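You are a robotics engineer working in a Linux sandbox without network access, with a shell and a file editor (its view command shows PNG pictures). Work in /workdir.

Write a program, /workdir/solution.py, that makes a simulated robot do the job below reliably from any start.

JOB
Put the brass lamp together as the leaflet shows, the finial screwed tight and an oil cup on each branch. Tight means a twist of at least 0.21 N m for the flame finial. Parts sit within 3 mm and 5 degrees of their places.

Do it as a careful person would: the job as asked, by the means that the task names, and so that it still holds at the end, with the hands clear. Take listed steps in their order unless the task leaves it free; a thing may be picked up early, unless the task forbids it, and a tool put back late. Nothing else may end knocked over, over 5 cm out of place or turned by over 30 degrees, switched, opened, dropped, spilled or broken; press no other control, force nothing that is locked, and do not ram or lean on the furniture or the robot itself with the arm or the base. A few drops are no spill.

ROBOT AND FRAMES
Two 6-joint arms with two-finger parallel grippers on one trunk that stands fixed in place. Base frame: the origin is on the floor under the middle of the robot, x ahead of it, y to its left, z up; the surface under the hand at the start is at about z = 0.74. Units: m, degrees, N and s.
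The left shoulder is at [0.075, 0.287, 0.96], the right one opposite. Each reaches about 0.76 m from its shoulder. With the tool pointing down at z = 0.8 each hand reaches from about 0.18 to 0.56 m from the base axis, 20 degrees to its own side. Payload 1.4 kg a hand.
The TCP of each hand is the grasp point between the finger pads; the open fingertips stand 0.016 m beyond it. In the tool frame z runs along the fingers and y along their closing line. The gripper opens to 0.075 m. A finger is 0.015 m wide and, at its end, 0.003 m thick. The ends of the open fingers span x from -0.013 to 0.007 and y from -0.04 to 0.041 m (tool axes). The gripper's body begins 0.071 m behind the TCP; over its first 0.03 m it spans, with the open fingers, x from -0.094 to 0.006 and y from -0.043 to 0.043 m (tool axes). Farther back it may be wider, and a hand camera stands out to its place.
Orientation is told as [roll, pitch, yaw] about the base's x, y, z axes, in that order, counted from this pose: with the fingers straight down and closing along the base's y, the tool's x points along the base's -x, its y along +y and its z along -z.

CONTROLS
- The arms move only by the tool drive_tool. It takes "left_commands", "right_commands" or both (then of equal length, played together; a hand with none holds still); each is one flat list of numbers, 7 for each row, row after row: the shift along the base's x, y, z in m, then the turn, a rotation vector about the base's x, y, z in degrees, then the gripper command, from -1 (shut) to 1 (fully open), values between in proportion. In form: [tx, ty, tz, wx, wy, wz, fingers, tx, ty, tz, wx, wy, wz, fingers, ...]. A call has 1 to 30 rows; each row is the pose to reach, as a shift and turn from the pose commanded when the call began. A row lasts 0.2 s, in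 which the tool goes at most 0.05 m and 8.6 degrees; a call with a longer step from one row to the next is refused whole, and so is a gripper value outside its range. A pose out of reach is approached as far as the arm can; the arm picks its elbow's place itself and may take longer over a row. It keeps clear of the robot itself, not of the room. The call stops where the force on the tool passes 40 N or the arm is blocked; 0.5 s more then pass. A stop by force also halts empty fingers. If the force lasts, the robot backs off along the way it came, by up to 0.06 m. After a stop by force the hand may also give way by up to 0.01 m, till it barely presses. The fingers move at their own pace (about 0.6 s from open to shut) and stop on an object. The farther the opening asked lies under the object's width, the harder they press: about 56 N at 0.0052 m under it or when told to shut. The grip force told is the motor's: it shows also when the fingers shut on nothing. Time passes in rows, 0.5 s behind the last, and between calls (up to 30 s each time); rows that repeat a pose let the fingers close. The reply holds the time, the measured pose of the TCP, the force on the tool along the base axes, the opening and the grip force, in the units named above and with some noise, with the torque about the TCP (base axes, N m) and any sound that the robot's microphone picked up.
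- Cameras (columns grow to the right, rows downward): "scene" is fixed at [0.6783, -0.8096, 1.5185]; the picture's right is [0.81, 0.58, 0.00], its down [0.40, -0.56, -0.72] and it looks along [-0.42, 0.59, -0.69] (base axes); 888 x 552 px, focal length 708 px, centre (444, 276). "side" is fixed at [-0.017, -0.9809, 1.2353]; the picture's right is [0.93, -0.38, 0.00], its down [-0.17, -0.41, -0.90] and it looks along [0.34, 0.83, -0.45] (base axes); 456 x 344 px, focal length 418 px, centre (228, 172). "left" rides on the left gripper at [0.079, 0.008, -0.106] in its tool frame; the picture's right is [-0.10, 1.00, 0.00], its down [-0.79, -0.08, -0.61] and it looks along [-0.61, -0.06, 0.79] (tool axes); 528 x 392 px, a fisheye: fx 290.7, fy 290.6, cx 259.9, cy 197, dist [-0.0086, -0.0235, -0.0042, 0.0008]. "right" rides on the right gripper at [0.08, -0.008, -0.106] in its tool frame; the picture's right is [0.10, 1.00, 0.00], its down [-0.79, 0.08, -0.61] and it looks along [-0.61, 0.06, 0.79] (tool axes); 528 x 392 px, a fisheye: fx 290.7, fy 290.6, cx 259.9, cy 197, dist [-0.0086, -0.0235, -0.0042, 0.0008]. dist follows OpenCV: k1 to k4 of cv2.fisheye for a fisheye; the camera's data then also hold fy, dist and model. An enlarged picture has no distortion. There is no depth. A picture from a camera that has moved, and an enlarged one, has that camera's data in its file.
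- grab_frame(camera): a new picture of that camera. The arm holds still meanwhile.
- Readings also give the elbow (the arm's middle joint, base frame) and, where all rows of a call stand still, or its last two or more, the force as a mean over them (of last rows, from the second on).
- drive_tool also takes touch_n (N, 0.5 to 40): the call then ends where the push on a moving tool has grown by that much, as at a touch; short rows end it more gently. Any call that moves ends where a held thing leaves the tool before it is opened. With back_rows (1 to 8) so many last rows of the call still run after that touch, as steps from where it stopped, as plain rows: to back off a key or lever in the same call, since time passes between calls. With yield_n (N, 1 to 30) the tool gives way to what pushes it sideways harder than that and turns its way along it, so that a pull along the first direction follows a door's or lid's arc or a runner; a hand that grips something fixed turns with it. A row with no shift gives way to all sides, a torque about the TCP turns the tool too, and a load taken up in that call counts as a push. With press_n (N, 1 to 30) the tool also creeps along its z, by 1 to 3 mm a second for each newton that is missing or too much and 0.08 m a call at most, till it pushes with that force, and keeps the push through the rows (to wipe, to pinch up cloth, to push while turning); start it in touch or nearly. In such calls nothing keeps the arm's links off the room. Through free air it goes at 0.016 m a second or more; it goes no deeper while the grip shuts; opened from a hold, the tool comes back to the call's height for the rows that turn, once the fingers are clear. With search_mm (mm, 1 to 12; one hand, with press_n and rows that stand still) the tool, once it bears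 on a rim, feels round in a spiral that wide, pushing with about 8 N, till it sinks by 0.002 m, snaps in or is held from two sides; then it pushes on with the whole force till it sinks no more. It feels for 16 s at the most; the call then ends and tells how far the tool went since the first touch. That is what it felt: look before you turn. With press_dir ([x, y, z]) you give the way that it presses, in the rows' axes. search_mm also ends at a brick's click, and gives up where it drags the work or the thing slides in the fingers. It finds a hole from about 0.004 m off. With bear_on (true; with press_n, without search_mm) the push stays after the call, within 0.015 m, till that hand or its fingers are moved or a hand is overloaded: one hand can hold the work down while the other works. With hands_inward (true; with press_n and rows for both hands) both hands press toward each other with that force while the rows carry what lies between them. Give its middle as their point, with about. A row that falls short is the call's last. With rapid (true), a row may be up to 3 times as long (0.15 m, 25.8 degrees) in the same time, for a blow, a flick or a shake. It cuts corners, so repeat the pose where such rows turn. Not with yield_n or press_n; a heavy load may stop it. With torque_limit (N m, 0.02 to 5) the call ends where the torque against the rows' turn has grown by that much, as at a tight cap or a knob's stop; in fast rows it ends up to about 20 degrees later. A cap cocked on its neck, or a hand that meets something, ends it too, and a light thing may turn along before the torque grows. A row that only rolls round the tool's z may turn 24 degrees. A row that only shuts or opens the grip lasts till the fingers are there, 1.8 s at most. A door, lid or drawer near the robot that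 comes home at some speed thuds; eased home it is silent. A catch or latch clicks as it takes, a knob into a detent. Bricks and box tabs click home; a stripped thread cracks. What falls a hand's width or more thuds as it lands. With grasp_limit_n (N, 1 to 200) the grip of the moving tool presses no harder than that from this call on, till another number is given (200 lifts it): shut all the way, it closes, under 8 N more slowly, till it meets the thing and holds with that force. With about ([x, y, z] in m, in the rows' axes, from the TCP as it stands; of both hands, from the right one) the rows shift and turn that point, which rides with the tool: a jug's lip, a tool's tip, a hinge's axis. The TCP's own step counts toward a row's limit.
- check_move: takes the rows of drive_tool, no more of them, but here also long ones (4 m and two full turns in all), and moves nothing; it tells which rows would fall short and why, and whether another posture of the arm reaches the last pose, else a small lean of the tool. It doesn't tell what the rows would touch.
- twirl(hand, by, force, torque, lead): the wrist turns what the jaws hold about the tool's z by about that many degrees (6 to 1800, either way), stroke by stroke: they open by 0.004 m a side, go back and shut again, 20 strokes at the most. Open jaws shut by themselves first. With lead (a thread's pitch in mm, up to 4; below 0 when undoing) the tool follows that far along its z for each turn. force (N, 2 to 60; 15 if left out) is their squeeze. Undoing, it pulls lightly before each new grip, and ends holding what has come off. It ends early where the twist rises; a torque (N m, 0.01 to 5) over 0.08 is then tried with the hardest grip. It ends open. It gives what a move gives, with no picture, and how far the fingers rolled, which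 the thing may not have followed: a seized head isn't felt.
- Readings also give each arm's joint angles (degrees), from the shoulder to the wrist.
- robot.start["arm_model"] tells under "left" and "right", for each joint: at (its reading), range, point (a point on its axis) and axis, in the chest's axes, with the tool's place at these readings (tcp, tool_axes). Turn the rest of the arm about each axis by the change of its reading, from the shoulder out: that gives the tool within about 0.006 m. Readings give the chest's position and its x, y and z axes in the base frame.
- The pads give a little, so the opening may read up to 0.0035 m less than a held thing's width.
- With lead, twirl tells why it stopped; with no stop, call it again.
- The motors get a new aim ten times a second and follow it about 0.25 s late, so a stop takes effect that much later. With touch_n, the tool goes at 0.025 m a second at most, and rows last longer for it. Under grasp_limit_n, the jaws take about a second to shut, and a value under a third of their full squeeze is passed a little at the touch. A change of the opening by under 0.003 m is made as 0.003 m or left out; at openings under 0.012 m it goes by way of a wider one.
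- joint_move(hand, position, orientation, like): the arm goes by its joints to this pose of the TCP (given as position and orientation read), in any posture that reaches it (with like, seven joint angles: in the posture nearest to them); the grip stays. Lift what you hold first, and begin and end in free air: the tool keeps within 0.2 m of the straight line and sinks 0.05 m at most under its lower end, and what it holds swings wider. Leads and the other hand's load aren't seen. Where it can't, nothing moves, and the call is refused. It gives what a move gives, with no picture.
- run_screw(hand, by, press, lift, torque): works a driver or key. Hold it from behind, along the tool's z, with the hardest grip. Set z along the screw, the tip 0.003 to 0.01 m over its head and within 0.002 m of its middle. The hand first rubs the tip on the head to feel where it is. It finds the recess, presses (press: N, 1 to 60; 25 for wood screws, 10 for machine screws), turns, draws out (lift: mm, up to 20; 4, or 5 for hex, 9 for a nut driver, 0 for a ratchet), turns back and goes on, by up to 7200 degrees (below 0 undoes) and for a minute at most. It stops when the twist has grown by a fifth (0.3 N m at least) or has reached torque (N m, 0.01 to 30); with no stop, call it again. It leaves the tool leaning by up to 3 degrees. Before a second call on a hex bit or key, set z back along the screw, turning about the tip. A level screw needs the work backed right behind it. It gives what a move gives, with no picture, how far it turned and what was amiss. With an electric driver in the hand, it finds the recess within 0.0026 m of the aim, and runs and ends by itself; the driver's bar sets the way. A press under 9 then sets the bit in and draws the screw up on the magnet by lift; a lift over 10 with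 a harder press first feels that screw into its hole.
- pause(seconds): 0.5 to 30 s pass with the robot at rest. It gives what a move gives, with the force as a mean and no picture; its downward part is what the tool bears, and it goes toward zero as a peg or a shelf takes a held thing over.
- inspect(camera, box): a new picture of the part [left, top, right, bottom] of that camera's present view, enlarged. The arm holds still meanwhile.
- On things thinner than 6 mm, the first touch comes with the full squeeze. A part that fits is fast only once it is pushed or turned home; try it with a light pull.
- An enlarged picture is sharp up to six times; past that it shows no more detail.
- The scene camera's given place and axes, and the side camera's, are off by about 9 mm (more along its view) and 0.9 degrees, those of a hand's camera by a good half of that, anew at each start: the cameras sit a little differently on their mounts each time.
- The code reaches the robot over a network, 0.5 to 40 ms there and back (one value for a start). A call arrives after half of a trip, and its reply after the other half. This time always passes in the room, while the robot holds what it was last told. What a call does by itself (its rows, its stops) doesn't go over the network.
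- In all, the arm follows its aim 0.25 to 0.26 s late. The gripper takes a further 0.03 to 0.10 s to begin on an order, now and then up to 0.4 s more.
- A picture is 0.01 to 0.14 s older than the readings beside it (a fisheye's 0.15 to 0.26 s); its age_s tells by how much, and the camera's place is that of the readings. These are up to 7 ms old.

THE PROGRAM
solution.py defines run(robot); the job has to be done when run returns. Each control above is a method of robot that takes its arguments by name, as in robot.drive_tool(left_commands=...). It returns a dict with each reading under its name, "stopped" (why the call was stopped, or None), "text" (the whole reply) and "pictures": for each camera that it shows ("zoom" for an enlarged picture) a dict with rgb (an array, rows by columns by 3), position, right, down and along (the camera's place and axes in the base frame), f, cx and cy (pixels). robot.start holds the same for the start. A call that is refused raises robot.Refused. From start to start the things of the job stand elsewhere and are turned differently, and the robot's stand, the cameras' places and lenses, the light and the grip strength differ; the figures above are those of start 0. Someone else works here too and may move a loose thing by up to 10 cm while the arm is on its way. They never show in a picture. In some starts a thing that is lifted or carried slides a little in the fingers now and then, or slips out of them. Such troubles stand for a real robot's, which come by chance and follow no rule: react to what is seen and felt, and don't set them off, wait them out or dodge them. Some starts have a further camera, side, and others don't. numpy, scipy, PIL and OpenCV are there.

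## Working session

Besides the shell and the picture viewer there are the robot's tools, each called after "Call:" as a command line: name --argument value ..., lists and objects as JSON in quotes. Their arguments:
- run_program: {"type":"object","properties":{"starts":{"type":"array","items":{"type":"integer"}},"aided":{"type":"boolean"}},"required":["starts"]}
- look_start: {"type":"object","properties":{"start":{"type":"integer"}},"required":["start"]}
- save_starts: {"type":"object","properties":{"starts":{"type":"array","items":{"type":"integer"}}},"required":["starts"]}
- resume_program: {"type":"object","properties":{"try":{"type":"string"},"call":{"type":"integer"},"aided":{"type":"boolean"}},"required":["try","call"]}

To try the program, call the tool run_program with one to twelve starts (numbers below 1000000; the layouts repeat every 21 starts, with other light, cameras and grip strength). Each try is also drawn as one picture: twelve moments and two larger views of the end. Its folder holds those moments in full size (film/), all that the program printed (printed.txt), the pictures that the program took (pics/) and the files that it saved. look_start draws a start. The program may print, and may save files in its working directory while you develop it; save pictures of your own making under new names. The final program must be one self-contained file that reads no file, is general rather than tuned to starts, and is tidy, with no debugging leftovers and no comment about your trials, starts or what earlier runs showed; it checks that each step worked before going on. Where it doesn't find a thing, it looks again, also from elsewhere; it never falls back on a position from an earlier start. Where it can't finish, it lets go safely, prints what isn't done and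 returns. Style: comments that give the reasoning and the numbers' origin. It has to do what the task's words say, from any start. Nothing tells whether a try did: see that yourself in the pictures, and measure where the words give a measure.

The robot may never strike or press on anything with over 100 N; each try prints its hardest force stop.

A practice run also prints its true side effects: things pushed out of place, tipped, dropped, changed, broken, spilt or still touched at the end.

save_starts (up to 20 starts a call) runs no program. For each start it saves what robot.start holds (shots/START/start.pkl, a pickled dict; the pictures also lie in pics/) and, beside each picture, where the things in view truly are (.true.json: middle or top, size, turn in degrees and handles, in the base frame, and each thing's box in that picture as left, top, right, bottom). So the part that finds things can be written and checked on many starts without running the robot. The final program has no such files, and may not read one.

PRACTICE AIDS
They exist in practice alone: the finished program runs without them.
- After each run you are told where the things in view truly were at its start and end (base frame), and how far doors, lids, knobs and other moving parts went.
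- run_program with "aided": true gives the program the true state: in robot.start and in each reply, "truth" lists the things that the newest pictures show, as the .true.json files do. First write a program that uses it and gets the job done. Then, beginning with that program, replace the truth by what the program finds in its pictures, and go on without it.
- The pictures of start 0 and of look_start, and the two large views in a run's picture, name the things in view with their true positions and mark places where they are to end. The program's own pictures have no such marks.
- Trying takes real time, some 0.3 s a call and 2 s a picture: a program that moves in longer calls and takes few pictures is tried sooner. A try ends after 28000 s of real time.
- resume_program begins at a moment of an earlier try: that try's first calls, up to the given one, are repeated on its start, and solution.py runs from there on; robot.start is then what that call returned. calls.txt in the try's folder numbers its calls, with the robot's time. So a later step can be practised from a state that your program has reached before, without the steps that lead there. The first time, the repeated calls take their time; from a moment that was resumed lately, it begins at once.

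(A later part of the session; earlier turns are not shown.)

```bash
cd /workdir; cat src/moves.py
```

```text
from plan import *


# --- Looking -------------------------------------------------------------------------------------------------

def park(bench, arm):
    """Take the arm high up and out to its own side."""
    s = -MIRROR[arm.side]
    home = pose(tilted(35 * s, 25), [0.29, 0.47 * s, 1.02])
    if norm(difference(arm.T, home)[:3]) > 0.03:
        travel(bench, arm, home)


def glance(bench, camera, thing, need=0.6):
    """Measure a thing in an enlarged picture: true if it is there, false if not, None if it is out of sight."""
    reach = 3 * np.sqrt(np.trace(bench.belief.spread(thing.frame, bench.cameras[camera], thing.centre)[:3, :3]))
    return bench.measure(bench.snap(camera, thing.centre, thing.shape.radius + 0.008 + reach), thing, need=need)


def face(bench, arm, at, subjects, worker=None, poses=()):
    """Put the hand where its camera sees the subjects (things, with the shapes to look for) round a point.

    Beside a working arm it looks across that arm's own view, as things will be at the first of the poses
    which that arm is to take, and keeps clear of all of them."""
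    azimuth, dip, distance = (a.ravel() for a in np.meshgrid(np.arange(-180, 180, 12), (5, 20, 35, 50, 65),
                                                             (0.22, 0.27, 0.33, 0.42)))
    # The point is put 14 degrees off the fingers' direction: well above the fingertips in the picture.
    R, sight = tilted(azimuth, 76 - dip), tilted(azimuth, 90 - dip)[..., 2]
    T = pose(R, at - sight * distance[:, None] - R @ arm.camera.local[:3, 3])
    bound, space = strain(arm, T) + 5 * distance + np.abs(dip - 28) / 60, Space(bench, arm)
    if worker:
        centres, radii = worker.balls(worker.reach(np.array([worker.T, *poses]))[0])
        space.other = np.vstack(centres), np.tile(radii, len(centres))
        now, worker.T = worker.T, poses[0]
        bound += 2 * (unit(sight * [1, 1, 0]) @ unit((at - worker.camera.T[:3, 3]) * [1, 1, 0])) ** 2
    targets = [(shape, thing.T, None, bench.screen(arm.camera, thing, arms=[worker] * bool(worker))) for thing, shape in subjects]
    if worker:
        worker.T = now

    def surcharge(batch):
        cost = np.where(space.clearance(arm.reach(T[batch])[0], arm.width) > 0.022, 0, np.inf)
        for k in np.flatnonzero(cost == 0):
            for target in targets:
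                trace = Trace(arm.lens, T[batch[k]] @ arm.camera.local, *target)
                cost[k] += 2.5 * (1 - trace.draw() * trace.share) ** 2
        return cost

    for _ in range(3):
        place = cheapest(bound, surcharge)[1]
        if place is None:
            break
        log('face', arm.side, azimuth[place], dip[place], distance[place])  # DEV
        try:
            return travel(bench, arm, T[place])
        except Trouble:
            bound += 3 * (norm(T[:, :3, 3] - T[place][:3, 3]) < 0.08)


def whole(*things):
    return [(thing, thing.shape) for thing in things]


def compare(bench, subjects, cameras):
    """Measure things in the same pictures, where the errors of cameras and arms cancel.

    Gives, for each camera and thing, whether it was found (1), missed (-1) or out of sight (0)."""
    middles = np.array([apply(thing.T, shape.centre) for thing, shape in subjects])
    at = middles.mean(0)
    radius = max(norm(middle - at) + shape.radius for middle, (_, shape) in zip(middles, subjects))
    found = []
    for camera in cameras:
        view = bench.snap(camera, at, radius + 0.003)
        found.append([{True: 1, False: -1, None: 0}[bench.measure(view, *subject)] for subject in subjects])
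    return np.array(found)


# --- Taking a part and putting it down -----------------------------------------------------------------------

SLIDING = doubt(0.0005, 1)      # how far a part commonly creeps in the fingers on its way


def close_on(arm, thing, G, pad):
    """Shut the fingers on a thing, which they centre between them."""
    arm.grip(0.0, 200)
    off = apply(inv(arm.T), apply(thing.T @ G, pad))[1]
    thing.frame.put(shifted(thing.T, -off * arm.T[:3, 1]), doubt([0.0015, 0.0006, 0.0015], [2, 4, 2], arm.T[:3, :3]), arm)
    arm.held, arm.pad, arm.span = thing, pad, max(arm.width, 0.001)


def take(bench, arm, thing, k):
    """Take the thing off the table with its grip number k, and measure how it sits in the fingers."""
    grips = Grips.of(thing.kind)
    G, width, pad = grips.T[k], grips.width[k], grips.pad[k]
    thing.failures.append((arm, G))
    on_lamp = thing.centre[2] > TABLE + 0.04
    thing.origin = thing.origin if on_lamp else thing.T
    park(bench, bench.other(arm))
    arm.grip(opened(width))
    travel(bench, arm, standoff(thing.T @ G, 0.05))
    for by, within in ((0.012, 0.003), (0.0, 0.001)):
        thing.frame.loosen(resting(0.0005, 0 if thing.kind in ROUND else 0.5))
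        if not glance(bench, arm.side, thing):
            thing.lost = True
            raise Trouble(f'the {thing.kind} is not where it was')
        arm.settle(standoff(thing.T @ G, by), within, 3)
    log('before close', difference(arm.T, thing.T @ G) * 1000)  # DEV
    if norm(difference(arm.T, thing.T @ G)[:3]) > 0.005:
        raise Trouble(f'the fingers do not get round the {thing.kind}')
    DEV.width = width  # DEV
    close_on(arm, thing, G, pad)
    log('closed', arm.width * 1000, width * 1000)  # DEV
    if not 0.45 * width - 0.002 < arm.width < width + 0.006:
        thing.frame.put(thing.T, resting(0.004, 5))
        thing.lost = True
        let_go(bench, arm)
        raise Trouble(f'the fingers missed the {thing.kind}')
    # Straight up at first: a part that has stuck on the lamp has to come off its peg.
    raised = shifted(arm.T, (0.022 if on_lamp else 0.012) * UP)
    arm.follow([raised, standoff(raised, 0.04)], 0.01)
    if not glance(bench, arm.side, thing):
        raise Trouble(f'the {thing.kind} is not in the fingers as it should be')
    log('in hand', arm.width * 1000, difference(thing.frame.local, inv(G)) * [1e3, 1e3, 1e3, 57, 57, 57])  # DEV


def let_go(bench, arm, spare=SPARE):
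    """Open the fingers as far as there is room, and draw them away."""
    space = Space(bench, arm)
    widths = opened(arm.width, np.linspace(spare, 0.003, 4))
    gap = space.clearance(np.tile(arm.q, (4, 1)), widths, floor=0.005)
    arm.held = None
    arm.relax()
    arm.grip(widths[np.argmax(np.minimum(gap, 0.002))])
    withdraw(bench, arm)


def put_down(bench, arm, poses, extra=0.0):
    """Set the held thing down in the best of the poses; if it is held too badly for those, where it came from."""
    thing = arm.held
    spots = Spots(np.vstack([poses, thing.origin[None]]), np.append(extra + np.zeros(len(poses)), np.max(extra) + 3), drop=0.007)
    spot = spots.poses[best_seat(bench, arm, spots)]
    log('put down', thing.kind, spot[:3, 3] * 100, heading(spot[:3, 0]), spot[2, :3])  # DEV
    park(bench, bench.other(arm))
    travel(bench, arm, standoff(spot @ inv(thing.frame.local), 0.045))
    thing.frame.loosen(SLIDING)
    glance(bench, arm.side, thing)
    arm.follow([shifted(spot, 0.012 * UP) @ inv(thing.frame.local)])
    # The table is felt: the arm's height is known to a few millimetres only.
    for height in (0.004, -0.001, -0.006, -0.01):
        arm.follow([shifted(spot, height * UP) @ inv(thing.frame.local)], 0.003, free=False)
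        log('   down', height * 1000, difference(thing.T, spot) * 1000, arm.force)  # DEV
        if thing.T[2, 3] - spot[2, 3] > height + 0.0045:
            break
    thing.frame.put(shifted(spot, (thing.T - spot)[:3, 3] * [1, 1, 0]), resting(0.003, 0 if thing.kind in ROUND else 4) + TEETER * (thing.kind in LYING))
    let_go(bench, arm)
    thing.lost = not glance(bench, arm.side, thing)


def relief(thing, spread):
    """A function that gives the height of a part's top at places, or the most within so many cells of them."""
    skin, cell = thing.skin(), 0.0025
    corner = skin[:, :2].min(0) - 5 * cell
    i, j = np.rint((skin[:, :2] - corner) / cell).astype(int).T
    heights = np.zeros((j.max() + 6, i.max() + 6))
    np.maximum.at(heights, (j, i), skin[:, 2])
    heights = cv2.dilate(heights, np.ones((2 * spread + 1,) * 2))
    return lambda places: sample(heights, (places[..., :2] - corner) / cell)


def rake_strokes(bench, thing, out, length):
    """The cost, the arm and the first pose of each arm's best stroke that draws a part against a direction."""
    grid = np.arange(-0.06, 0.06, 0.004)
    tips = np.array([(x, y, 0) for x in grid for y in grid]) + [*thing.centre[:2], TABLE + 0.004]
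    tips = tips[cKDTree(thing.skin()[:, :2]).query(tips[:, :2])[0] < 0.035]
    wide, narrow, finger = relief(thing, 1), relief(thing, 0), FINGER_BALLS[FINGER_BALLS[:, 2] > -0.02]

    def rise(top, T):
        """How far the finger has to rise to lie on the part."""
        centres = apply(T, finger[:, :3] * [1, 0, 1])
        return np.maximum(top(centres) - centres[..., 2] + 2 * finger[:, 3], 0).max(-1)

    for arm in bench.arms:
        azimuth = heading(thing.centre - SHOULDER[arm.side])
        if angle(out, turn(UP, azimuth)[:, 0]) > 80:        # a finger that is pushed tip first digs into the table
            continue
        R = np.array([tilted(azimuth + aside, tilt) @ turn(UP, roll)
                      for aside in (-15, 0, 15) for tilt in (35, 42, 48, 53, 57) for roll in (-90, -70, 70, 90)])
        T, space = pose(R, tips[:, None] - R @ [0, 0, 0.016]).reshape(-1, 4, 4), Space(bench, arm, [thing], other=False)
        T = T[np.isfinite(strain(arm, T))]
        # Best is a finger that comes down beside the part, has much of it to climb, and draws through its middle.
        start = rise(wide, T)
        hook = np.min([np.max([rise(narrow, shifted(T, side * np.cross(UP, out) - s * out)) for s in (0.008, 0.015, 0.022)], 0)
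                       for side in (-0.003, 0.003)], 0) - start
        bound = (start / 0.005 + 4 * np.exp(-hook / 0.004) + np.abs((apply(T, [0, 0, 0.016]) - thing.centre) @ np.cross(UP, out)) / 0.025
                 + sum(strain(arm, shifted(T, by)) for by in (0, 0.035 * UP, -length * out)) / 3 + thing.failed(arm, inv(thing.T) @ T))

        def surcharge(batch):
            q = arm.reach(np.array([shifted(T[batch], -length * share * out) for share in (0, 0.5, 1)]))[0]
            return crowding(space.clearance(q, 0.0, floor=0.008).min(0), 0.003)

        cost, place = cheapest(bound, surcharge, 5, 400)
        if place:
            log('      stroke', arm.side, cost, start[place] * 1000, hook[place] * 1000, out)  # DEV
            yield cost, arm, T[place]


def best_rake(bench, thing):
    """A stroke toward a near place, down a free lane, at which the part would be fair to take; or None."""
    skin, others = thing.skin()[::10, :2], np.vstack([other.skin() for other in bench.things if other is not thing])
    others = cKDTree(others[others[:, 2] < TABLE + 0.03, :2])
    shifts, found = np.vstack([circle(r, 0, 24) for r in (0.03, 0.05, 0.07, 0.1, 0.13, 0.16)]), []
    far = np.min([norm((thing.centre + shifts - shoulder)[:, :2]) for shoulder in SHOULDER.values()], 0)
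    for shift in shifts[np.argsort(norm(shifts) + 2 * np.maximum(far, 0.6))[:np.sum(far < 0.67)]]:
        room = others.query(skin + np.linspace(0, 1, 12)[:, None, None] * shift[:2])[0].min(1)
        there, out, length = shifted(thing.T, shift), -unit(shift), min(norm(shift), 0.06) + 0.02
        fresh = all(angle(out, stroke[3]) > 10 for stroke in found)
        if fresh and room.min() > min(0.012, room[0] - 0.002) and Way(bench, thing, Spots(there[None]), there, FAIR + 0.6, 200).arm:
            found += [(cost + 0.15 * len(found), arm, T, out, length) for cost, arm, T in rake_strokes(bench, thing, out, length)]
            if len(found) > 5 or any(stroke[0] < 1.3 for stroke in found):
                break
    return min(found, key=lambda stroke: stroke[0], default=[None])[1:]


def rake(bench, thing, arm, T, out, length):
    """Draw a part nearer that no grip can reach. With the camera turned to the side the hand can lie lower,
    and the tip of the shut fingers then gets 0.06 m farther than a pinch does."""
    log('RAKE', thing.kind, arm.side, T[:3, 3] * 100, T[2, :3], out, length * 1000)  # DEV
    hold = inv(thing.T) @ T
    thing.failures.append((arm, hold))
    park(bench, bench.other(arm))
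    arm.grip(0.0)
    travel(bench, arm, shifted(T, 0.05 * UP - 0.02 * unit((T[:3, 3] - SHOULDER[arm.side]) * [1, 1, 0])))
    thing.lost = True
    if glance(bench, arm.side, thing):
        T = shifted(T, (thing.T @ hold - T)[:3, 3] * [1, 1, 0])
        arm.follow([shifted(T, 0.035 * UP)])
        arm.follow([shifted(T, -0.003 * UP)], 0.005, free=False)
        log('   raking', difference(arm.T, T) * 1000, arm.force)  # DEV
        arm.follow([shifted(T, -0.003 * UP - length * out)], 0.005, free=False)
        log('   raked', difference(arm.T, T) * 1000, arm.force)  # DEV
        arm.follow([shifted(arm.T, 0.04 * UP)], 0.008, free=False)
        thing.frame.put(shifted(thing.T, (0.02 - length) * out), resting(0.015, 30))


# --- Fitting a part ------------------------------------------------------------------------------------------

class Fitting:
    """A held part on its way down to its seat."""

    def __init__(self, bench, arm, seats):
        j = best_seat(bench, arm, seats)
        self.bench, self.arm, self.thing, self.seats = bench, arm, arm.held, seats
        self.holder, self.place, self.depth = seats.holders[j], seats.places[j], seats.depth
        self.kind, self.aside = self.thing.kind, np.zeros(3)
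        self.below = self.holder if self.kind in PEGS else bench.fitted(STACK[STACK.index(self.kind) - 1])[0]
        self.subjects = [(self.holder, self.holder.shape if self.kind in PEGS else SHAPE['tip']), *whole(self.thing)]
        if self.kind == 'finial':   # little of the rod shows over the bead
            self.subjects.insert(0, *whole(self.below))

    def hand(self, height):
        """The tool's pose with the part so high above its seat."""
        return shifted(self.holder.T @ shifted(self.place, height * UP) @ inv(self.thing.frame.local), self.aside)

    def off(self):
        return difference(self.thing.T, self.holder.T @ self.place)

    def look(self):
        arm, bench = self.arm, self.bench
        found = compare(bench, self.subjects, [arm.side, bench.other(arm).side])
        if min(found[:, :-1].max(1).min(), found[:, -1].min()) < 1:
            found = np.vstack([found, compare(bench, self.subjects, ['scene'])])
        if min(found[:, :-1].max(), found[:, -1].max()) < 1:
            raise Trouble(f'the {self.kind} and its seat are not both to be seen')
        log('off', self.off() * [1e3, 1e3, 1e3, 57, 57, 57], 'sd', np.sqrt(np.diag(self.bench.belief.spread(self.thing.frame, self.holder.frame, self.thing.T[:3, 3]))) * [1e4, 1e4, 1e4, 570, 570, 570])  # DEV

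    def approach(self):
        bench, arm, low = self.bench, self.arm, self.hand(self.depth * (self.kind == 'finial'))
        travel(bench, arm, self.hand(self.depth + 0.02))
        mouth = apply(self.holder.T @ self.place, [0, 0, self.depth * (self.kind != 'branch')])
        face(bench, bench.other(arm), mouth, self.subjects, arm,
             [self.hand(self.depth + 0.003), swung(low, arm.pad, self.seats.swing(low, arm.pad))])
        self.thing.frame.loosen(SLIDING)
        self.look()

    def line_up(self):
        """Hold the part 3 mm over the mouth, till fresh pictures show it there. Each move of the arm
        scatters by about 0.6 mm, so it is no use asking for much less."""
        self.aside = np.zeros(3)
        for _ in range(4):
            self.arm.settle(self.hand(self.depth + 0.003), 0.001)
            self.thing.frame.loosen(SLIDING / 9)
            self.look()
            if norm(self.off()[:2]) < 0.0012 and self.off()[2] < self.depth + 0.005:
                break

    def sink(self, height, stir=0.0):
        """Aim the part at a height above its seat, rubbing it round a circle of radius stir on the way."""
        round_trip = shifted(self.hand(height), circle(stir, 0, 10)[[*range(10), 0]]) if stir else []
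        self.arm.follow([*round_trip, self.hand(height)], 0.01 if stir else 0.002, free=False)
        log('   sink', height * 1000, stir * 1000, self.off() * [1e3, 1e3, 1e3, 57, 57, 57], self.arm.force)  # DEV

    def work_down(self, height, stirs=(0.002, 0.0035, 0.0035)):
        """Take the part down to that height, feeling for the way where it catches; false if it stays caught.

        It is never aimed more than 7 mm under where it is, so the soft arm presses with 3 or 4 N at most."""
        left = list(stirs)
        while self.off()[2] > height + 0.0015:
            before = self.off()[2]
            aim = max(before - 0.007, height - 0.003)
            self.sink(aim)
            while self.off()[2] > max(before - 0.003, height + 0.0015):
                if not left:
                    return False
                self.sink(aim, left.pop(0))
        return True

    def enter(self):
        """Get the part well on its way: on the rod, past the step where the thread ends, 14 mm down. The
        finial drops 3.5 mm before it meets the thread, and there it stands by itself."""
        way_in = {'branch': 0.008, 'cup': 0.006, 'finial': 0.003}.get(self.kind, 0.02)
        for _ in range(4):
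            self.line_up()
            if self.work_down(max(self.depth - way_in, 0.001)):
                if self.kind != 'finial':
                    return
                self.thing.frame.loosen(SLIDING)
                self.look()
                if self.off()[2] < self.depth - 0.0015 and norm(self.off()[:2]) < 0.002:
                    return
            self.sink(self.depth + 0.006)
            self.thing.frame.loosen(9 * SLIDING)
        raise Trouble(f'the {self.kind} does not go on')

    def lower(self):
        """Let a part down the rod as far as the hand can go. Before the rod's tip meets the palm, the hand
        swings down round its pinch, in a grip so light that the part stays upright."""
        arm, space = self.arm, Space(self.bench, self.arm)
        swing, done = self.seats.swing(self.hand(0), arm.pad), 0.0

        def go(height, degrees):
            T = swung(self.hand(height), arm.pad, degrees)
            q, room = arm.reach(T)
            if room < 1 or space.clearance(q, arm.width) < 0.001:
                return False
            arm.follow([T], 0.008, free=False)
            error = difference(arm.T, T)
            log('   lowered', height * 1000, degrees, error * 1000, arm.force)  # DEV
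            self.aside += 0.6 * error[:3] * [1, 1, 0]   # where the rod pushes the hand, it gives way
            return error[2] < 0.007 and norm(error[3:]) < 0.05

        for height in np.linspace(self.off()[2], -0.001, int(self.off()[2] / 0.018) + 2)[1:]:
            if swing > 3 and not done and self.seats.swing(self.hand(height - 0.005), arm.pad) > 0 and self.kind != 'ring':
                arm.grip(0.0, 14)
                done = swing
            if not go(height, done):
                break

    def press(self):
        """Push a branch or a cup home."""
        self.work_down(0.001)
        for beyond in (0.006, 0.014):
            self.sink(-beyond, 0.0015)
            if self.off()[2] < 0.0005:
                break

    def release(self):
        """Let go, and see whether the part sits on its seat. If it hangs near it, it is to be taken anew."""
        bench, thing, height = self.bench, self.thing, (self.depth - 0.0035) * (self.kind == 'finial')
        rest, cov = self.seats.rest(self.holder, shifted(self.place, height * UP))
        thing.frame.put(rest, cov, self.holder.frame)
        thing.place, thing.lost = self.place, True
        let_go(bench, self.arm)
        for more in (doubt(0, 0), doubt([0.002, 0.002, 0.005], 8)):
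            thing.frame.put(rest, cov + more, self.holder.frame)
            thing.lost = False
            if witnessed(bench, thing, self.below):
                thing.fitted = seated(thing)
                break
            thing.lost = True
        if not thing.fitted:
            thing.frame.put(thing.T, doubt(0.002, 2))
            raise Trouble(f'the {self.kind} is not on its seat')

    def run(self):
        try:
            self.approach()
            self.enter()
        except Trouble:
            if self.arm.holds():
                if self.off()[2] < self.depth + 0.006 and norm(self.off()[:2]) < 0.02:
                    self.arm.follow([shifted(self.arm.T, (self.depth + 0.008 - self.off()[2]) * UP)], 0.005, free=False)
                raise
            log('SLIPPED before entering', self.off() * 1000)  # DEV
            if norm(self.off()[:2]) > 0.01:
                raise
        # From here on, a part that leaves the fingers is guided to its seat.
        with suppress(Trouble):
            if self.arm.holds() and self.kind != 'finial':
                self.press() if self.kind in PEGS else self.lower()
        self.release()


def witnessed(bench, thing, below):
    """Whether the cameras see a part on the lamp where it is thought to be; in doubt, a hand looks closely."""
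    found = compare(bench, whole(below, thing), bench.cameras)[:, 1]
    if found.sum() < 2:
        face(bench, min(bench.arms, key=lambda arm: norm(SHOULDER[arm.side] - thing.centre)), thing.centre, whole(thing))
        found = np.r_[found, compare(bench, whole(below, thing), SIDES)[:, 1]]
    log('seated', thing.kind, found, (thing.frame.local[:3, 3] - thing.place[:3, 3]) * 1000, angle(thing.frame.local[:3, 2], UP))  # DEV
    return found.sum() > 0


def seated(thing):
    """Whether a part is within the 3 mm and 5 degrees of the task. The finial has its thread still to go."""
    off = (thing.frame.local[:3, 3] - thing.place[:3, 3]) * [1, 1, 0.25 if thing.kind == 'finial' else 1]
    return norm(off) < 0.0027 and angle(thing.frame.local[:3, 2], UP) < 5.5
```

```bash
cd /workdir; cat src/turns.py src/exp.py solution.py
```

```text
from moves import *


# --- Turning things round the rod ----------------------------------------------------------------------------

def wrapped(degrees, period=360):
    return (degrees + period / 2) % period - period / 2


def stretch(good):
    """First and last place of the longest unbroken run of true values."""
    ends = np.flatnonzero(np.diff(np.r_[0, good, 0])).reshape(-1, 2)
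    return ends[np.argmax(ends[:, 1] - ends[:, 0])] - [0, 1] if len(ends) else (0, 0)


LEAD = 4.5      # degrees that the hand goes round before it meets the branch: 5 mm at that radius


def nudges(sign):
    """Tool poses, in a branch's axes, with the tips of the shut fingers 5 mm beside its lowest bend."""
    R = np.array([tilted(azimuth, tilt) @ turn(UP, roll) for azimuth in range(0, 360, 20)
                  for tilt in (8, 22, 35, 46, 55) for roll in (-80, -40, 0, 40, 80)])
    T, tree = pose(R, [0.047, -0.035 * sign, 0.0] - R @ [0, 0, 0.016]), cKDTree(SHAPE['branch'].skin())
    for _ in range(4):
        centres, radii = hand_balls(T, 0.0)
        T = shifted(T, np.outer((tree.query(centres, distance_upper_bound=0.04)[0] - radii).min(1) - 0.005, [0, sign, 0]))
    return T[np.abs(apply(T, [0, 0, 0.012])[:, 1] + 0.015 * sign) < 0.011]


def best_stroke(bench, ring, left):
    """The best way to push a branch round by that many degrees, or by some of them: arm, branch, pose, degrees."""
    branches, G = bench.fitted('branch'), nudges(np.sign(left))
    steps = np.linspace(0, left + LEAD * np.sign(left), int(abs(left) / 8) + 3)
    orbit = np.array([about(ring.T[:3, 3], R) for R in turn(UP, steps)])
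    T = orbit @ (np.array([branch.T for branch in branches])[:, None] @ G)[:, :, None]
    best = np.inf, None
    for arm in bench.arms:
        first = strain(arm, standoff(T[:, :, 0], 0.04)) / 2 + [branch.failed(arm, G) for branch in branches]
        worst = np.maximum.accumulate(strain(arm, T), -1) * 1.5
        # The branches go round with the hand, so they matter only at the start.
        usable, later = np.isfinite(first + worst[..., 1]), Space(bench, arm, branches, other=False)
        q = arm.reach(np.array([T[usable, 0], standoff(T[usable, 0], 0.015)]))[0]
        first[usable] += crowding(Space(bench, arm, other=False).clearance(q, 0.0).min(0), 0.003)
        bound = np.where(np.abs(steps) < 2 * LEAD, np.inf, first[..., None] + worst + np.abs(steps - steps[-1]) / 20)

        def surcharge(i, j, k):
            way = T[i[:, None], j[:, None], (k[:, None] * np.linspace(0, 1, 5)).astype(int)]
            return crowding(later.clearance(arm.reach(way)[0], 0.0).min(1), 0.005)

        cost, place = cheapest(bound, surcharge, best[0])
        if place:
            best = cost, (arm, branches[place[0]], G[place[1]], steps[place[2]])
    if not best[1]:
        raise Trouble('no branch can be reached to turn the ring')
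    return best[1]


def turn_ring(bench, degrees):
    """Turn the ring, which is loose on the rod till the finial is tight, by pushing a branch round."""
    ring = bench.fitted('ring')[0]
    goal = heading(ring.T[:3, 0]) + degrees
    for _ in range(5):
        left = wrapped(goal - heading(ring.T[:3, 0]))
        if abs(left) < 8:
            return
        arm, branch, G, by = best_stroke(bench, ring, left)
        log('FORK', left, by, arm.side, G[:3, 2], heading(branch.T[:3, 0]))  # DEV
        branch.failures.append((arm, G))
        park(bench, bench.other(arm))
        arm.grip(0.0)
        travel(bench, arm, standoff(branch.T @ G, 0.04))
        compare(bench, whole(ring, branch), [arm.side])
        arm.settle(branch.T @ G, 0.002, 2)
        steps = np.r_[np.linspace(0, by, int(abs(by) / 6) + 2)[1:], by - LEAD * np.sign(by)]
        arm.follow([about(ring.T[:3, 3], R) @ branch.T @ G for R in turn(UP, steps)], 0.006)
        branch.failures.pop()
        ring.frame.local = ring.frame.local @ pose(turn(UP, steps[-1]))
        ring.frame.loosen(resting(0.0003, 4))
        for other in bench.fitted('branch'):
            other.frame.loosen(doubt(0.0003, 1.5))
        withdraw(bench, arm)
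        if compare(bench, whole(ring, *bench.fitted('branch')), [arm.side, 'scene']).max() < 1:
            raise Trouble('the ring is not to be seen after turning')
        log('   ring', wrapped(goal - heading(ring.T[:3, 0])))  # DEV


class Spanner:
    """The hand as a spanner for the finial.

    The rod's top is mostly too high and too far for the hand to stand over it and twirl, so the hand leans,
    takes the finial by its round base and swings round the rod, stroke by stroke."""
    OPEN, PAD, PINCH = 0.044, np.array([0, 0, 0.010]), 0.009     # the fingertips stay clear of the bead
    PITCH = 0.00125     # m a turn: an M8 thread
    # N m: twice what the task asks, as the reading is good to about 0.1. At 0.7 the whole lamp would turn.
    TIGHT = 0.42

    def __init__(self, bench):
        self.bench, choices = bench, []
        self.foot, self.bead, self.finial = (bench.fitted(kind)[0] for kind in ('foot', 'bead', 'finial'))
        for arm in bench.arms:
            azimuths = heading(self.foot.T[:3, 3] - SHOULDER[arm.side]) + np.arange(90, -91, -5.0)
            space = Space(bench, arm, [self.finial, self.bead], other=False)
            for self.tilt in (30, 40, 50, 60, 70):
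                T = self.hand(azimuths, LEVELS['finial'] + 0.004)
                cost = strain(arm, T)
                good = cost < 0.8
                good[good] = space.clearance(arm.reach(T[good])[0], self.OPEN) > 0.008
                first, last = stretch(good)
                spare = max(last - first - 24, 0) // 2
                arc = slice(first + spare, last - spare + 1)
                choices.append((cost[arc].mean() + self.tilt / 300 - len(azimuths[arc]) / 12, self.tilt, azimuths[arc], arm))
        _, self.tilt, arc, self.arm = min(choices, key=lambda choice: choice[0])
        if len(arc) < 8:
            raise Trouble('there is no room to turn the finial')
        self.stations, self.errors = np.linspace(arc[0], arc[-1], 5), np.zeros((5, 6))
        self.azimuth = self.door = arc[0]
        log('spanner', self.arm.side, self.tilt, self.stations)  # DEV

    def hand(self, azimuth, height=None):
        R, height = tilted(azimuth, self.tilt), height or self.finial.frame.local[2, 3]
        return pose(R, apply(self.foot.T, [0, 0, height + self.PINCH]) - R @ self.PAD)

    def gap(self):
        return self.finial.T[2, 3] - self.bead.T[2, 3] - (LEVELS['finial'] - LEVELS['bead'])

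    def look(self):
        return compare(self.bench, whole(self.bead, self.finial), [self.arm.side])[0, 1] == 1

    def rehearse(self):
        """Go once round the arc with open fingers, and note at each station how the arm's reading errs."""
        bench, arm = self.bench, self.arm
        park(bench, bench.other(arm))
        arm.grip(self.OPEN)
        ways = [Space(bench, arm).way_out(T, self.OPEN) for T in self.hand(self.stations)]
        door = np.argmax([min(room, 0.005) + 0.0001 * k for k, (_, room) in enumerate(ways)])
        at = self.door = self.stations[door]
        outer = ways[door][0]
        travel(bench, arm, outer)
        self.look()
        arm.follow([nudged(self.hand(at), 0.35 * difference(outer, self.hand(at)))])
        seen = self.look()
        for k in range(4, -1, -1):
            arm.follow(self.hand(np.linspace(at, self.stations[k], int(abs(at - self.stations[k]) / 8) + 2)))
            at = self.stations[k]
            seen += self.look()
            self.errors[k] = difference(arm.read, arm.T)
        if not seen:
            self.finial.fitted, self.finial.lost = False, True
            raise Trouble('the finial is not on the rod')

    def swing(self, end, free):
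        azimuths = np.linspace(self.azimuth, end, int(abs(end - self.azimuth) / 6) + 2)[1:]
        errors = np.array([np.interp(-azimuths, -self.stations, e) for e in self.errors.T]).T
        self.arm.steer(inverse(self.arm.side, np.array([*map(nudged, self.hand(azimuths), errors)]))[0], free)
        self.azimuth = end

    def follow_up(self, turned):
        """See how far the finial has gone with a stroke: all the way, or less where the fingers slid."""
        start, frame = self.finial.T, self.finial.frame
        for share in (1, 0.75, 0.5, 0.25, 0):
            T = pose(turn(UP, -share * turned + heading(start[:3, 0])), start[:3, 3] - UP * self.PITCH * share * turned / 360)
            frame.put(T, doubt([0.0003, 0.0003, 0.0005], [0.5, 0.5, 12]), self.foot.frame)
            if self.look():
                log('   stroke', turned, share, self.gap() * 1000, heading(self.finial.T[:3, 0]))  # DEV
                return
        frame.put(start, doubt([0.0003, 0.0003, 0.001], [0.5, 0.5, 45]), self.foot.frame)

    def run(self):
        """Run the finial down in a light grip that would slide if it bound, and tighten it in short steps."""
        arm, first, last, idle = self.arm, self.stations[0], self.stations[-1], [0.0]
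        self.rehearse()
        for _ in range(4500 // int(first - last)):
            start, near = first, self.gap() < 0.0016 or idle[-1] > np.median(idle) + 0.15
            if near:
                # The flame is wider than the base: begin where the fingers shut beside it, not on its edges.
                starts = np.arange(first, last + 20, -5)
                start = starts[np.argmax(np.abs(wrapped(starts - heading(self.finial.T[:3, 0]), 180)) < 40)]
                self.swing(start, True)
            DEV.width = 0.026  # DEV
            arm.grip(0.0, 200 if near else 12)
            if arm.width < 0.015:
                raise Trouble('the fingers missed the finial')
            twists = [0.0]
            for end in np.arange(start - 5, last - 1, -5) if near else [last]:
                self.swing(end, False)
                twists.append(arm.twist - np.clip(np.median(idle), 0, 0.15))
                if near: log('      twist', end, twists[-1], arm.force)  # DEV
                tight = near and min(twists[-2:]) > self.TIGHT - 0.1 and np.mean(twists[-2:]) > self.TIGHT
                if tight:
                    break
            idle, turned = idle + [arm.twist] * (not near), start - self.azimuth
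            arm.relax()
            arm.grip(self.OPEN)
            self.swing(self.door if tight else first, True)
            self.follow_up(turned)
            if tight:
                withdraw(self.bench, arm)
                if self.gap() > 0.0025:
                    raise Trouble('the finial binds before it is down')
                self.bench.tight = True
                return
        raise Trouble('the finial does not get tight')
from job import *
import sys,os,pickle; sys.path.insert(0,'/workdir/tools')
from sim0 import true_pose, KEY
DEV.on=True
def alltruth(robot):
    seen={}; pics={}
    for c in ('scene','side','left','right'):
        try: r=robot.grab_frame(camera=c)
        except robot.Refused: continue
        pics.update(r['pictures'])
        for t in r.get('truth',[]): seen[tuple(t['centre'])]=t
    return list(seen.values()),dict(robot.start,pictures=pics)
def compare_truth(b,thing,truth):
    L=[true_pose(t) for t in truth]
    if not L or thing.kind in FIXTURES: return 'at %s %.0f'%(thing.T[:3,3]*100,heading(thing.T[:3,0]))
    k,T=min(L,key=lambda x:norm(apply(x[1],SHAPE[x[0]].centre)-thing.centre))
    per=1 if k in ROUND else SYMMETRY.get(k,360)
    d=(thing.centre-apply(T,SHAPE[k].centre))*1000; yaw=wrapped(heading(thing.T[:3,0])-heading(T[:3,0]),per)
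    return '%s d %s yaw %.0f up %s true %s'%('ok' if k==thing.kind and norm(d)<30 else 'WRONG '+k,d,yaw,thing.T[2,:3],T[2,:3])
def found(b,thing,view): log('FOUND',thing.kind,view.name,compare_truth(b,thing,b.robot.last.get('truth',[])))
DEV.found=found
def keep(b,view,*more):
    if not DEV.dump: return
    import gzip
    r=b.robot; b.robot=None; L=b.lenses; b.lenses=None; lens=[a.lens for a in b.arms]; lv=view.levels; view.levels=[]; rgb=view.rgb; view.rgb=cv2.imencode('.png',rgb)[1]
    for a in b.arms: a.lens=None
    for t in b.things: t.shape=t.shapes=None
    os.makedirs('keep',exist_ok=True); pickle.dump((b,view,r.last.get('truth',[]))+more,open('keep/%s%04d.pkl'%('z' if more else 'o',DEV.calls),'wb'))
    b.robot=r; b.lenses=L; view.levels=lv; view.rgb=rgb; reshape(b)
    for a,l in zip(b.arms,lens): a.lens=l
def reshape(b):
    for t in b.things: t.shape=SHAPE[t.kind]; t.shapes=[t.shape,SHAPE['rod']] if t.kind=='foot' else [t.shape]
def unkeep(f):
    out=pickle.load(open(f,'rb')); reshape(out[0]); out[1].rgb=cv2.imdecode(out[1].rgb,1); return out
DEV.keep=keep
def setup(robot):
    b=Bench(Counted(robot)); get_ready(b); return b
def audit(b):
    seen={}
    for c in b.cameras:
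        for t in b.robot.grab_frame(camera=c).get('truth',[]): seen[tuple(t['centre'])]=t
    for t in b.things: log('AUDIT',t.kind,'LOST' if t.lost else compare_truth(b,t,list(seen.values())))
def save(b,*more):
    r=b.robot; b.robot=None
    pickle.dump((b,)+more,open('ckpt_%d.pkl'%DEV.calls,'wb')); b.robot=r; log('CKPT')
def load(robot,run,call):
    import glob
    out=pickle.load(open(glob.glob('/workdir/runs/%s*/ckpt_%d.pkl'%(run,call))[0],'rb')); b=out[0]
    b.robot=Counted(robot); DEV.calls=call
    reshape(b)
    return out if len(out)>1 else b
def tell(b,*names):
    r=b.robot.grab_frame(camera='scene')
    for t in r.get('truth',[]):
        if KEY[t['name']] in names: log('TRUE',{k:v for k,v in t.items() if k not in('size','box','handles')})
DEV.save=save
def guarded(f):
    def run(robot):
        import traceback
        try: f(robot)
        except Exception: log('CRASH',traceback.format_exc()[-900:]); print('crash')
        import resource; log('END',time.process_time(),time.time()-DEV.t0,resource.getrusage(0).ru_maxrss>>10)
    return run
import os; os.environ['OMP_NUM_THREADS']=os.environ['OPENBLAS_NUM_THREADS']='1'
import sys; sys.path.insert(0,'/workdir/src')
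from exp import *
cv2.setNumThreads(1)
@guarded
def run(robot):
    b=setup(robot)
    try: assemble(b)
    finally: log('LEFT',[s[0] for s in steps_left(b)]); audit(b)
    print([s[0] for s in steps_left(b)][:1])
```

```bash
cd /workdir; cat src/finding.py
```

```text
from moves import *


# --- Finding things ------------------------------------------------------------------------------------------

AREA = np.array([[0.15, -0.85], [0.9, 0.85]])       # the part of the table that is searched
LANDMARKS = ('foot', 'dish', 'bowl')
BAND = 0.004        # m: the strip round an outline that tells what a thing stands against


def on_level(view, px, height=0.0):
    """Where the rays of the pixels come down to that height over the table."""
    C = view.camera.T
    d = view.rays(px) @ C[:3, :3].T
    return C[:3, 3] + d * ((TABLE + height - C[2, 3]) / np.minimum(d[..., 2], -0.05))[..., None]


def pixels(view, points):
    return view.project(apply(inv(view.camera.T), points))


def tints(rgb):
    """How brassy, how red and how light a colour is, as logarithms, so that light and cast only shift them."""
    return np.stack([brassiness(rgb), np.log((rgb[..., 0] + 5) / (rgb[..., 1] + 5)), np.log(rgb[..., 1] + 5)])


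class Chart:
    """What a picture shows where, going by its colours against those of the table."""

    def __init__(self, bench, view, table=None):
        self.bench, self.view, self.back = bench, view, inv(view.camera.T)
        colours = tints(view.level(0))
        if table is None:
            X = np.array([(x, y, TABLE) for x in np.arange(0.33, 0.65, 0.01) for y in np.arange(-0.6, 0.6, 0.01)])
            found = np.array([self.at(c, X[~bench.screen(view.camera)(view.camera.T[:3, 3], X)]) for c in colours])
            table = np.median(np.c_[found[:, found[2] > 3], [0.08, 0.3, 4]], axis=1)
        self.table = table
        yellow, red, light = colours - table[:, None, None]
        # Measured against the table: brass is 0.6 yellower, the block 0.15 yellower and as much less red.
        self.brass, self.white, self.dark = yellow > 0.3, (light > 0.55) & (yellow < 0.2), np.clip(-light - 0.3, 0, 1)
        self.wood = np.clip(np.minimum(2 * yellow, yellow - red), -0.1, 0.3) * ~self.brass * ~self.white
        self.paper = None

    def at(self, image, points):
        return sample(image, self.view.project(apply(self.back, points)))

    def open(self, step, margin=0.0025):
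        """The pixels whose rays reach the table clear of the arms and of all things found, tried at every step-th."""
        view = self.view
        X = on_level(view, np.stack(np.meshgrid(np.arange(0, view.w, step), np.arange(0, view.h, step)), -1) + step // 2)
        free = ((X[..., :2] > AREA[0]) & (X[..., :2] < AREA[1])).all(-1)
        hidden = self.bench.screen(view.camera, self.bench.loose('block')[0], margin=margin)
        free[free] = np.concatenate([~hidden(view.camera.T[:3, 3], part) for part in np.array_split(X[free], 16)])
        return np.repeat(np.repeat(free, step, 0), step, 1)[:view.h, :view.w]

    def remainder(self):
        """Blank out all that is accounted for. Unlike the floor, the leaflet is white with brass printed on it."""
        free, self.back = self.open(4, 0.003), inv(self.view.camera.T)
        self.white, self.wood, self.dark = self.white * free, self.wood * free, self.dark * free
        ink = self.brass & free & (cv2.blur(self.white.astype(np.float32), (15, 15)) > 0.4)
        self.paper = self.white * np.minimum(cv2.blur(ink.astype(np.float32), (71, 71)) / 0.02, 1)
        self.paper -= 0.7 * (free & ~self.white & ~self.brass)
        return self


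def stencils(kind):
    """Groups of points on and round the block or the leaflet, each with the colour it should or should not have."""
    def patch(xs, ys, z):
        return np.array([(x, y, z) for x in xs for y in ys]) / 1000

    if kind == 'block':     # its four holes stand in a row, 45 mm apart
        across, along, holes = np.linspace(-36, 36, 4), np.linspace(-84, 84, 7), np.linspace(-67.5, 67.5, 4)
        rim = [patch(*side, 9) for s in (1, -1) for side in (([64 * s], along), (across, [110 * s]))]
        return [(patch(across, along, 18), 'wood', 4), (np.vstack(rim), 'wood', -3),
                (patch([-30, -25], np.r_[holes - 2, holes + 2], 18), 'dark', 1), (patch([-27], [-45, 0, 45], 18), 'dark', -1)]
    lean, along, up = turn([0, 1, 0], 30), np.linspace(-200, 200, 11), (20, 45, 70)
    return [(np.vstack([patch([0], along, z) for z in (12, 70, 140)]) @ lean.T, 'paper', 2),
            (patch([0], along, 10) @ lean.T, 'paper', 0.7), (patch([-6, -16], along, 0), 'white', -0.7),
            *((np.vstack([patch([0], [204 * s], z) for z in up]) @ lean.T, 'paper', 0.25) for s in (1, -1)),
            *((np.vstack([patch([0], [218 * s], z) for z in up]) @ lean.T, 'white', -0.15) for s in (1, -1))]


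def find_fixture(thing, charts, nearest):
    """Try the block or the leaflet at all places beyond an x and at all turns, then ever more finely."""
    places = np.array([(x, y, TABLE) for x in np.arange(nearest, 0.9, 0.02) for y in np.arange(-0.6, 0.6, 0.02)])
    poses = pose(turn(UP, np.arange(-180, 180, 15.0) / (1 if thing.kind == 'block' else 6))[:, None], places).reshape(-1, 4, 4)
    draw = np.random.default_rng(0)
    for scatter in (0.01, 0.007, 0.004, 0.002, 0.001, 0):
        score = sum(weight * np.concatenate([chart.at(getattr(chart, colour), apply(part, points)).mean(1)
                                             for part in np.array_split(poses, 10)])
                    for chart in charts for points, colour, weight in stencils(thing.kind))
        poses = np.repeat(poses[np.argsort(-score)[:250]], 30, 0)
        poses = poses @ pose(turn(UP, draw.normal(0, 400 * scatter, len(poses))), draw.normal(0, scatter, (len(poses), 3)) * [1, 1, 0])
    log('fixture', thing.kind, score.max(), poses[0][:3, 3] * 100, heading(poses[0][:3, 0]))  # DEV
    if score.max() > 1:     # about what one clear view gives
        thing.frame.put(poses[0], resting(0.005, 2))
        thing.lost = False


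def settle_on(bench, view, guesses, need):
    """Fit each guess (thing, pose, doubt, bonus) and keep the best, if it is good enough."""
    best, before = (need, None), [(thing, thing.T) for thing, *_ in guesses]
    for thing, T, cov, bonus in guesses:
        thing.frame.put(T, cov)
        # The guess is made from this very picture, so the camera's own doubt matters only for the table's place.
        table = bench.belief.spread(thing.frame, view.camera, T[:3, 3])
        trace = Trace(view, view.camera.T, thing.shape, T, table, bench.screen(view.camera, thing))
        if trace.refine((0.005, 0.003)) > need - 0.25:
            trace.refine((0.002, 0.001))
        if trace.worth + bonus > best[0] - 0.12:
            trace = trace.polished()
        if trace.share > 0.45 and trace.worth + bonus > best[0]:
            best = trace.worth + bonus, thing, trace, cov
        log('      guess', thing.kind, T[2, :3], heading(T[:3, 0]), bonus, trace.worth, trace.share)  # DEV
    for thing, T in before:
        thing.frame.put(T, resting(0.01, 10))
    if best[1]:
        _, thing, trace, cov = best
        show(trace, thing.kind + '!', 0)  # DEV
        thing.frame.put(trace.guess, cov + resting(0.1, 0))
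        bench.accept(trace, thing.frame)
        thing.lost = False
        DEV.found(bench, thing, view)  # DEV
    return bool(best[1])


def identify(bench, chart, at):
    """Tell which lost part makes the brass round a point of an enlarged picture, by its outline, and place it."""
    view, found = chart.view, []
    scale = norm(at - view.camera.T[:3, 3]) / view.f / 0.0012        # shrunk to 1.2 mm a pixel
    image = cv2.resize((2 * chart.brass - 1).astype(np.float32) * chart.open(6), None, fx=scale, fy=scale, interpolation=cv2.INTER_AREA)
    pad, middle = 70, pixels(view, at)
    image, band = np.pad(image, pad), np.ones((2 * int(BAND / 0.0012) + 1,) * 2, np.uint8)
    for kind in {thing.kind for thing in bench.lost()}:
        thing = min((t for t in bench.lost() if t.kind == kind), key=lambda t: norm(t.centre - at))
        shape, mine = thing.shape, []
        for rest in RESTS[kind] + FALLEN.get(kind, []) * thing.seen:
            period = 360 if abs(rest[0][2]) < 1 or kind in LYING else SYMMETRY.get(kind, 1)
            for R in turn(UP, np.arange(0, period, 6.0 if period == 72 else 12.0)):
                height = apply(laid(kind, rest, R, at), shape.centre)[2] - TABLE
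                px = pixels(view, apply(laid(kind, rest, R, on_level(view, middle, height)), shape.pts)) * scale
                corner = px.min(0) - len(band)
                px = ((px - corner) * 16).astype(np.int32)
                inside = np.zeros(px.max(0)[::-1] // 16 + len(band), np.uint8)
                for hull in shape.hulls:
                    cv2.fillConvexPoly(inside, cv2.convexHull(px[hull]), 1, cv2.LINE_8, 4)
                around = cv2.dilate(inside, band) - inside
                if all(np.less(inside.shape, image.shape)):
                    kernel = (inside / inside.sum() - 0.6 * around / around.sum()).astype(np.float32)
                    _, score, _, place = cv2.minMaxLoc(cv2.matchTemplate(image, kernel, cv2.TM_CCORR))
                    place = on_level(view, middle + (np.array(place) - pad - corner) / scale, height)
                    loose = rest != UPRIGHT
                    cov = resting(0.003, 6 * (period > 1)) + doubt(0.0015, 5) * loose
                    # A part's underside has fewer marks to miss than its top, so it has to fit clearly better.
                    mine.append((thing, laid(kind, rest, R, place), cov, 0.3 * (score - 1.5) - 0.05 * (rest not in RESTS[kind])))
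        found += sorted(mine, key=lambda guess: -guess[3])[:8]
    found = sorted(found, key=lambda guess: -guess[3])[:16]
    return settle_on(bench, view, [guess for guess in found if guess[3] > max(found[0][3] - 0.1, -0.22)], 0.62)


def review(bench, chart):
    """Give up as lost any loose part that should show in the picture and does not."""
    view = chart.view
    for thing in bench.things:
        if not (thing.lost or thing.fitted or thing.kind in FIXTURES or thing.frame.parent):
            X = thing.skin()[::10]
            X = X[chart.at(view.rgb.max(2), X) > 0]
            X = X[~bench.screen(view.camera, thing, margin=0.004)(view.camera.T[:3, 3], X)]
            thing.lost = len(X) > 0.06 * len(thing.skin()) and chart.at(chart.brass, X).mean() < 0.3
            if thing.lost: log('MISSING', thing.kind, view.name, thing.centre * 100)  # DEV


def anchor(bench, camera):
    """Correct a camera's pose by a few things that are known; false if it stays too unsure to go by.

    While it is unsure, only things that are too large to be mistaken will do."""
    def sure(thing):
        return np.trace(bench.belief.spread(thing.frame, bench.cameras[camera], thing.centre)[:3, :3]) < 0.012 ** 2

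    known = sorted((t for t in bench.things if not t.lost and t.kind not in FIXTURES), key=lambda t: -t.shape.radius)
    if not any(thing.kind in LANDMARKS for thing in known):
        for thing in known:
            thing.lost = True
        return True
    marks = 0
    for thing in known:
        if marks < 4 and (thing.kind in LANDMARKS or sure(thing)):
            marks += bool(glance(bench, camera, thing, 0.7))
    log('SURVEY', camera, marks)  # DEV
    return marks > 0 or sure(known[0])


def survey(bench, camera):
    """Look for all lost parts in one camera's view. Gives its chart in a list, if it could be used."""
    if not anchor(bench, camera):
        return []
    view = bench.snap(camera)
    chart = Chart(bench, view)
    review(bench, chart)
    left = chart.brass & chart.open(3)
    for _ in range(30):
        count, labels, stats, middles = cv2.connectedComponentsWithStats(left.astype(np.uint8))
        at = on_level(view, middles, 0.012)
        size = norm(at - view.camera.T[:3, 3]) / view.f
        area = stats[:, 4] * size ** 2 * (np.arange(count) > 0)
        k = area.argmax()
        if area[k] < 0.00015 or not bench.lost():
            break
        blob = labels == k
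        around = (cv2.dilate(blob.astype(np.uint8), np.ones((9, 9))) > 0) & ~blob
        # Brass with white all round it is printed on the leaflet, or lies beyond the table.
        zoom = chart.white[around].mean() < 0.5 and bench.snap(camera, at[k], norm(stats[k, 2:4]) * size[k] / 2 + 0.012)
        log('   blob', at[k] * 100, area[k] * 1e6, bool(zoom))  # DEV
        if zoom and DEV.dump: DEV.keep(bench, zoom, chart.table, at[k])  # DEV
        if zoom and identify(bench, Chart(bench, zoom, chart.table), at[k]):
            x, y = np.nonzero(left.T)
            left[y, x] = ~bench.screen(view.camera, bench.loose('block')[0], margin=0.0025)(
                view.camera.T[:3, 3], on_level(view, np.column_stack([x, y])))
        else:
            left &= ~blob
    DEV.keep(bench, view)  # DEV
    return [chart]


# Poses of the left hand from which its camera overlooks the table: x, y, azimuth and tilt. They are
# 0.28 m over the table, so 0.06 m over the rod, and at the right they are mirrored.
LOOKOUTS = [(0.32, 0.13, -20, 15), (0.31, 0.45, 30, 12), (0.46, 0.2, 0, 22), (0.45, 0.47, 15, 20), (0.24, 0.25, -50, 12)]


def look_from(bench, arm, x, y, azimuth, tilt):
    s = -MIRROR[arm.side]
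    try:
        park(bench, bench.other(arm))
        arm.grip(0.075)
        travel(bench, arm, pose(tilted(azimuth * s, tilt), [x, y * s, 1.02]))
    except Trouble:     # wherever the hand has got to, it sees something
        arm.relax()
    return survey(bench, arm.side)


def find_all(bench):
    """Find whatever part is lost: in the scene camera's view, then from ever more places with the hands'."""
    if bench.lost():
        for arm in bench.arms:
            park(bench, arm)
        survey(bench, 'scene')
    arms = sorted(bench.arms, key=lambda arm: sum(norm(SHOULDER[arm.side] - thing.centre) for thing in bench.lost()))
    for place in LOOKOUTS:
        for arm in arms:
            if bench.lost():
                look_from(bench, arm, *place)
            if bench.lost():
                survey(bench, 'scene')
    if bench.lost():
        raise Trouble('not found: ' + ', '.join(thing.kind for thing in bench.lost()))


def get_ready(bench):
    """Raise the hands, calibrate their cameras, and find all things. Till then the hands keep above the rod."""
    kinds = ['foot', *ORDER, *FIXTURES]
    bench.things = [Thing(bench, kind, pose(p=[0.45, 0, 0]), resting(0.1, 0)) for kind in kinds]
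    for arm in bench.arms:
        lean = turn(np.cross(arm.T[:3, 3] - SHOULDER[arm.side], UP), 15)
        arm.follow([pose(lean @ arm.T[:3, :3], [*arm.T[:2, 3], 1.02])])
    bench.clutter = np.array([(x, y, TABLE + ROD) for x in np.arange(0.2, 0.8, 0.02) for y in np.arange(-0.7, 0.7, 0.02)])
    for arm in bench.arms:
        park(bench, arm)
    for arm in bench.arms:
        bench.calibrate(arm)
    survey(bench, 'scene')
    charts = [chart.remainder() for arm in bench.arms for chart in look_from(bench, arm, *LOOKOUTS[0])]
    park(bench, bench.arms[1])
    charts += [chart.remainder() for chart in survey(bench, 'scene')]
    find_all(bench)
    foot, = bench.loose('foot')
    find_fixture(bench.loose('block')[0], charts, 0.25)
    find_fixture(bench.loose('leaflet')[0], charts, foot.T[0, 3] + 0.08)     # it stands behind the work
    foot.fitted, bench.clutter = True, np.zeros((0, 3))
    for thing in bench.things:
        thing.seen = True
    bench.ground = ConvexHull([thing.centre[:2] for thing in bench.things if thing.kind not in FIXTURES]).equations
```

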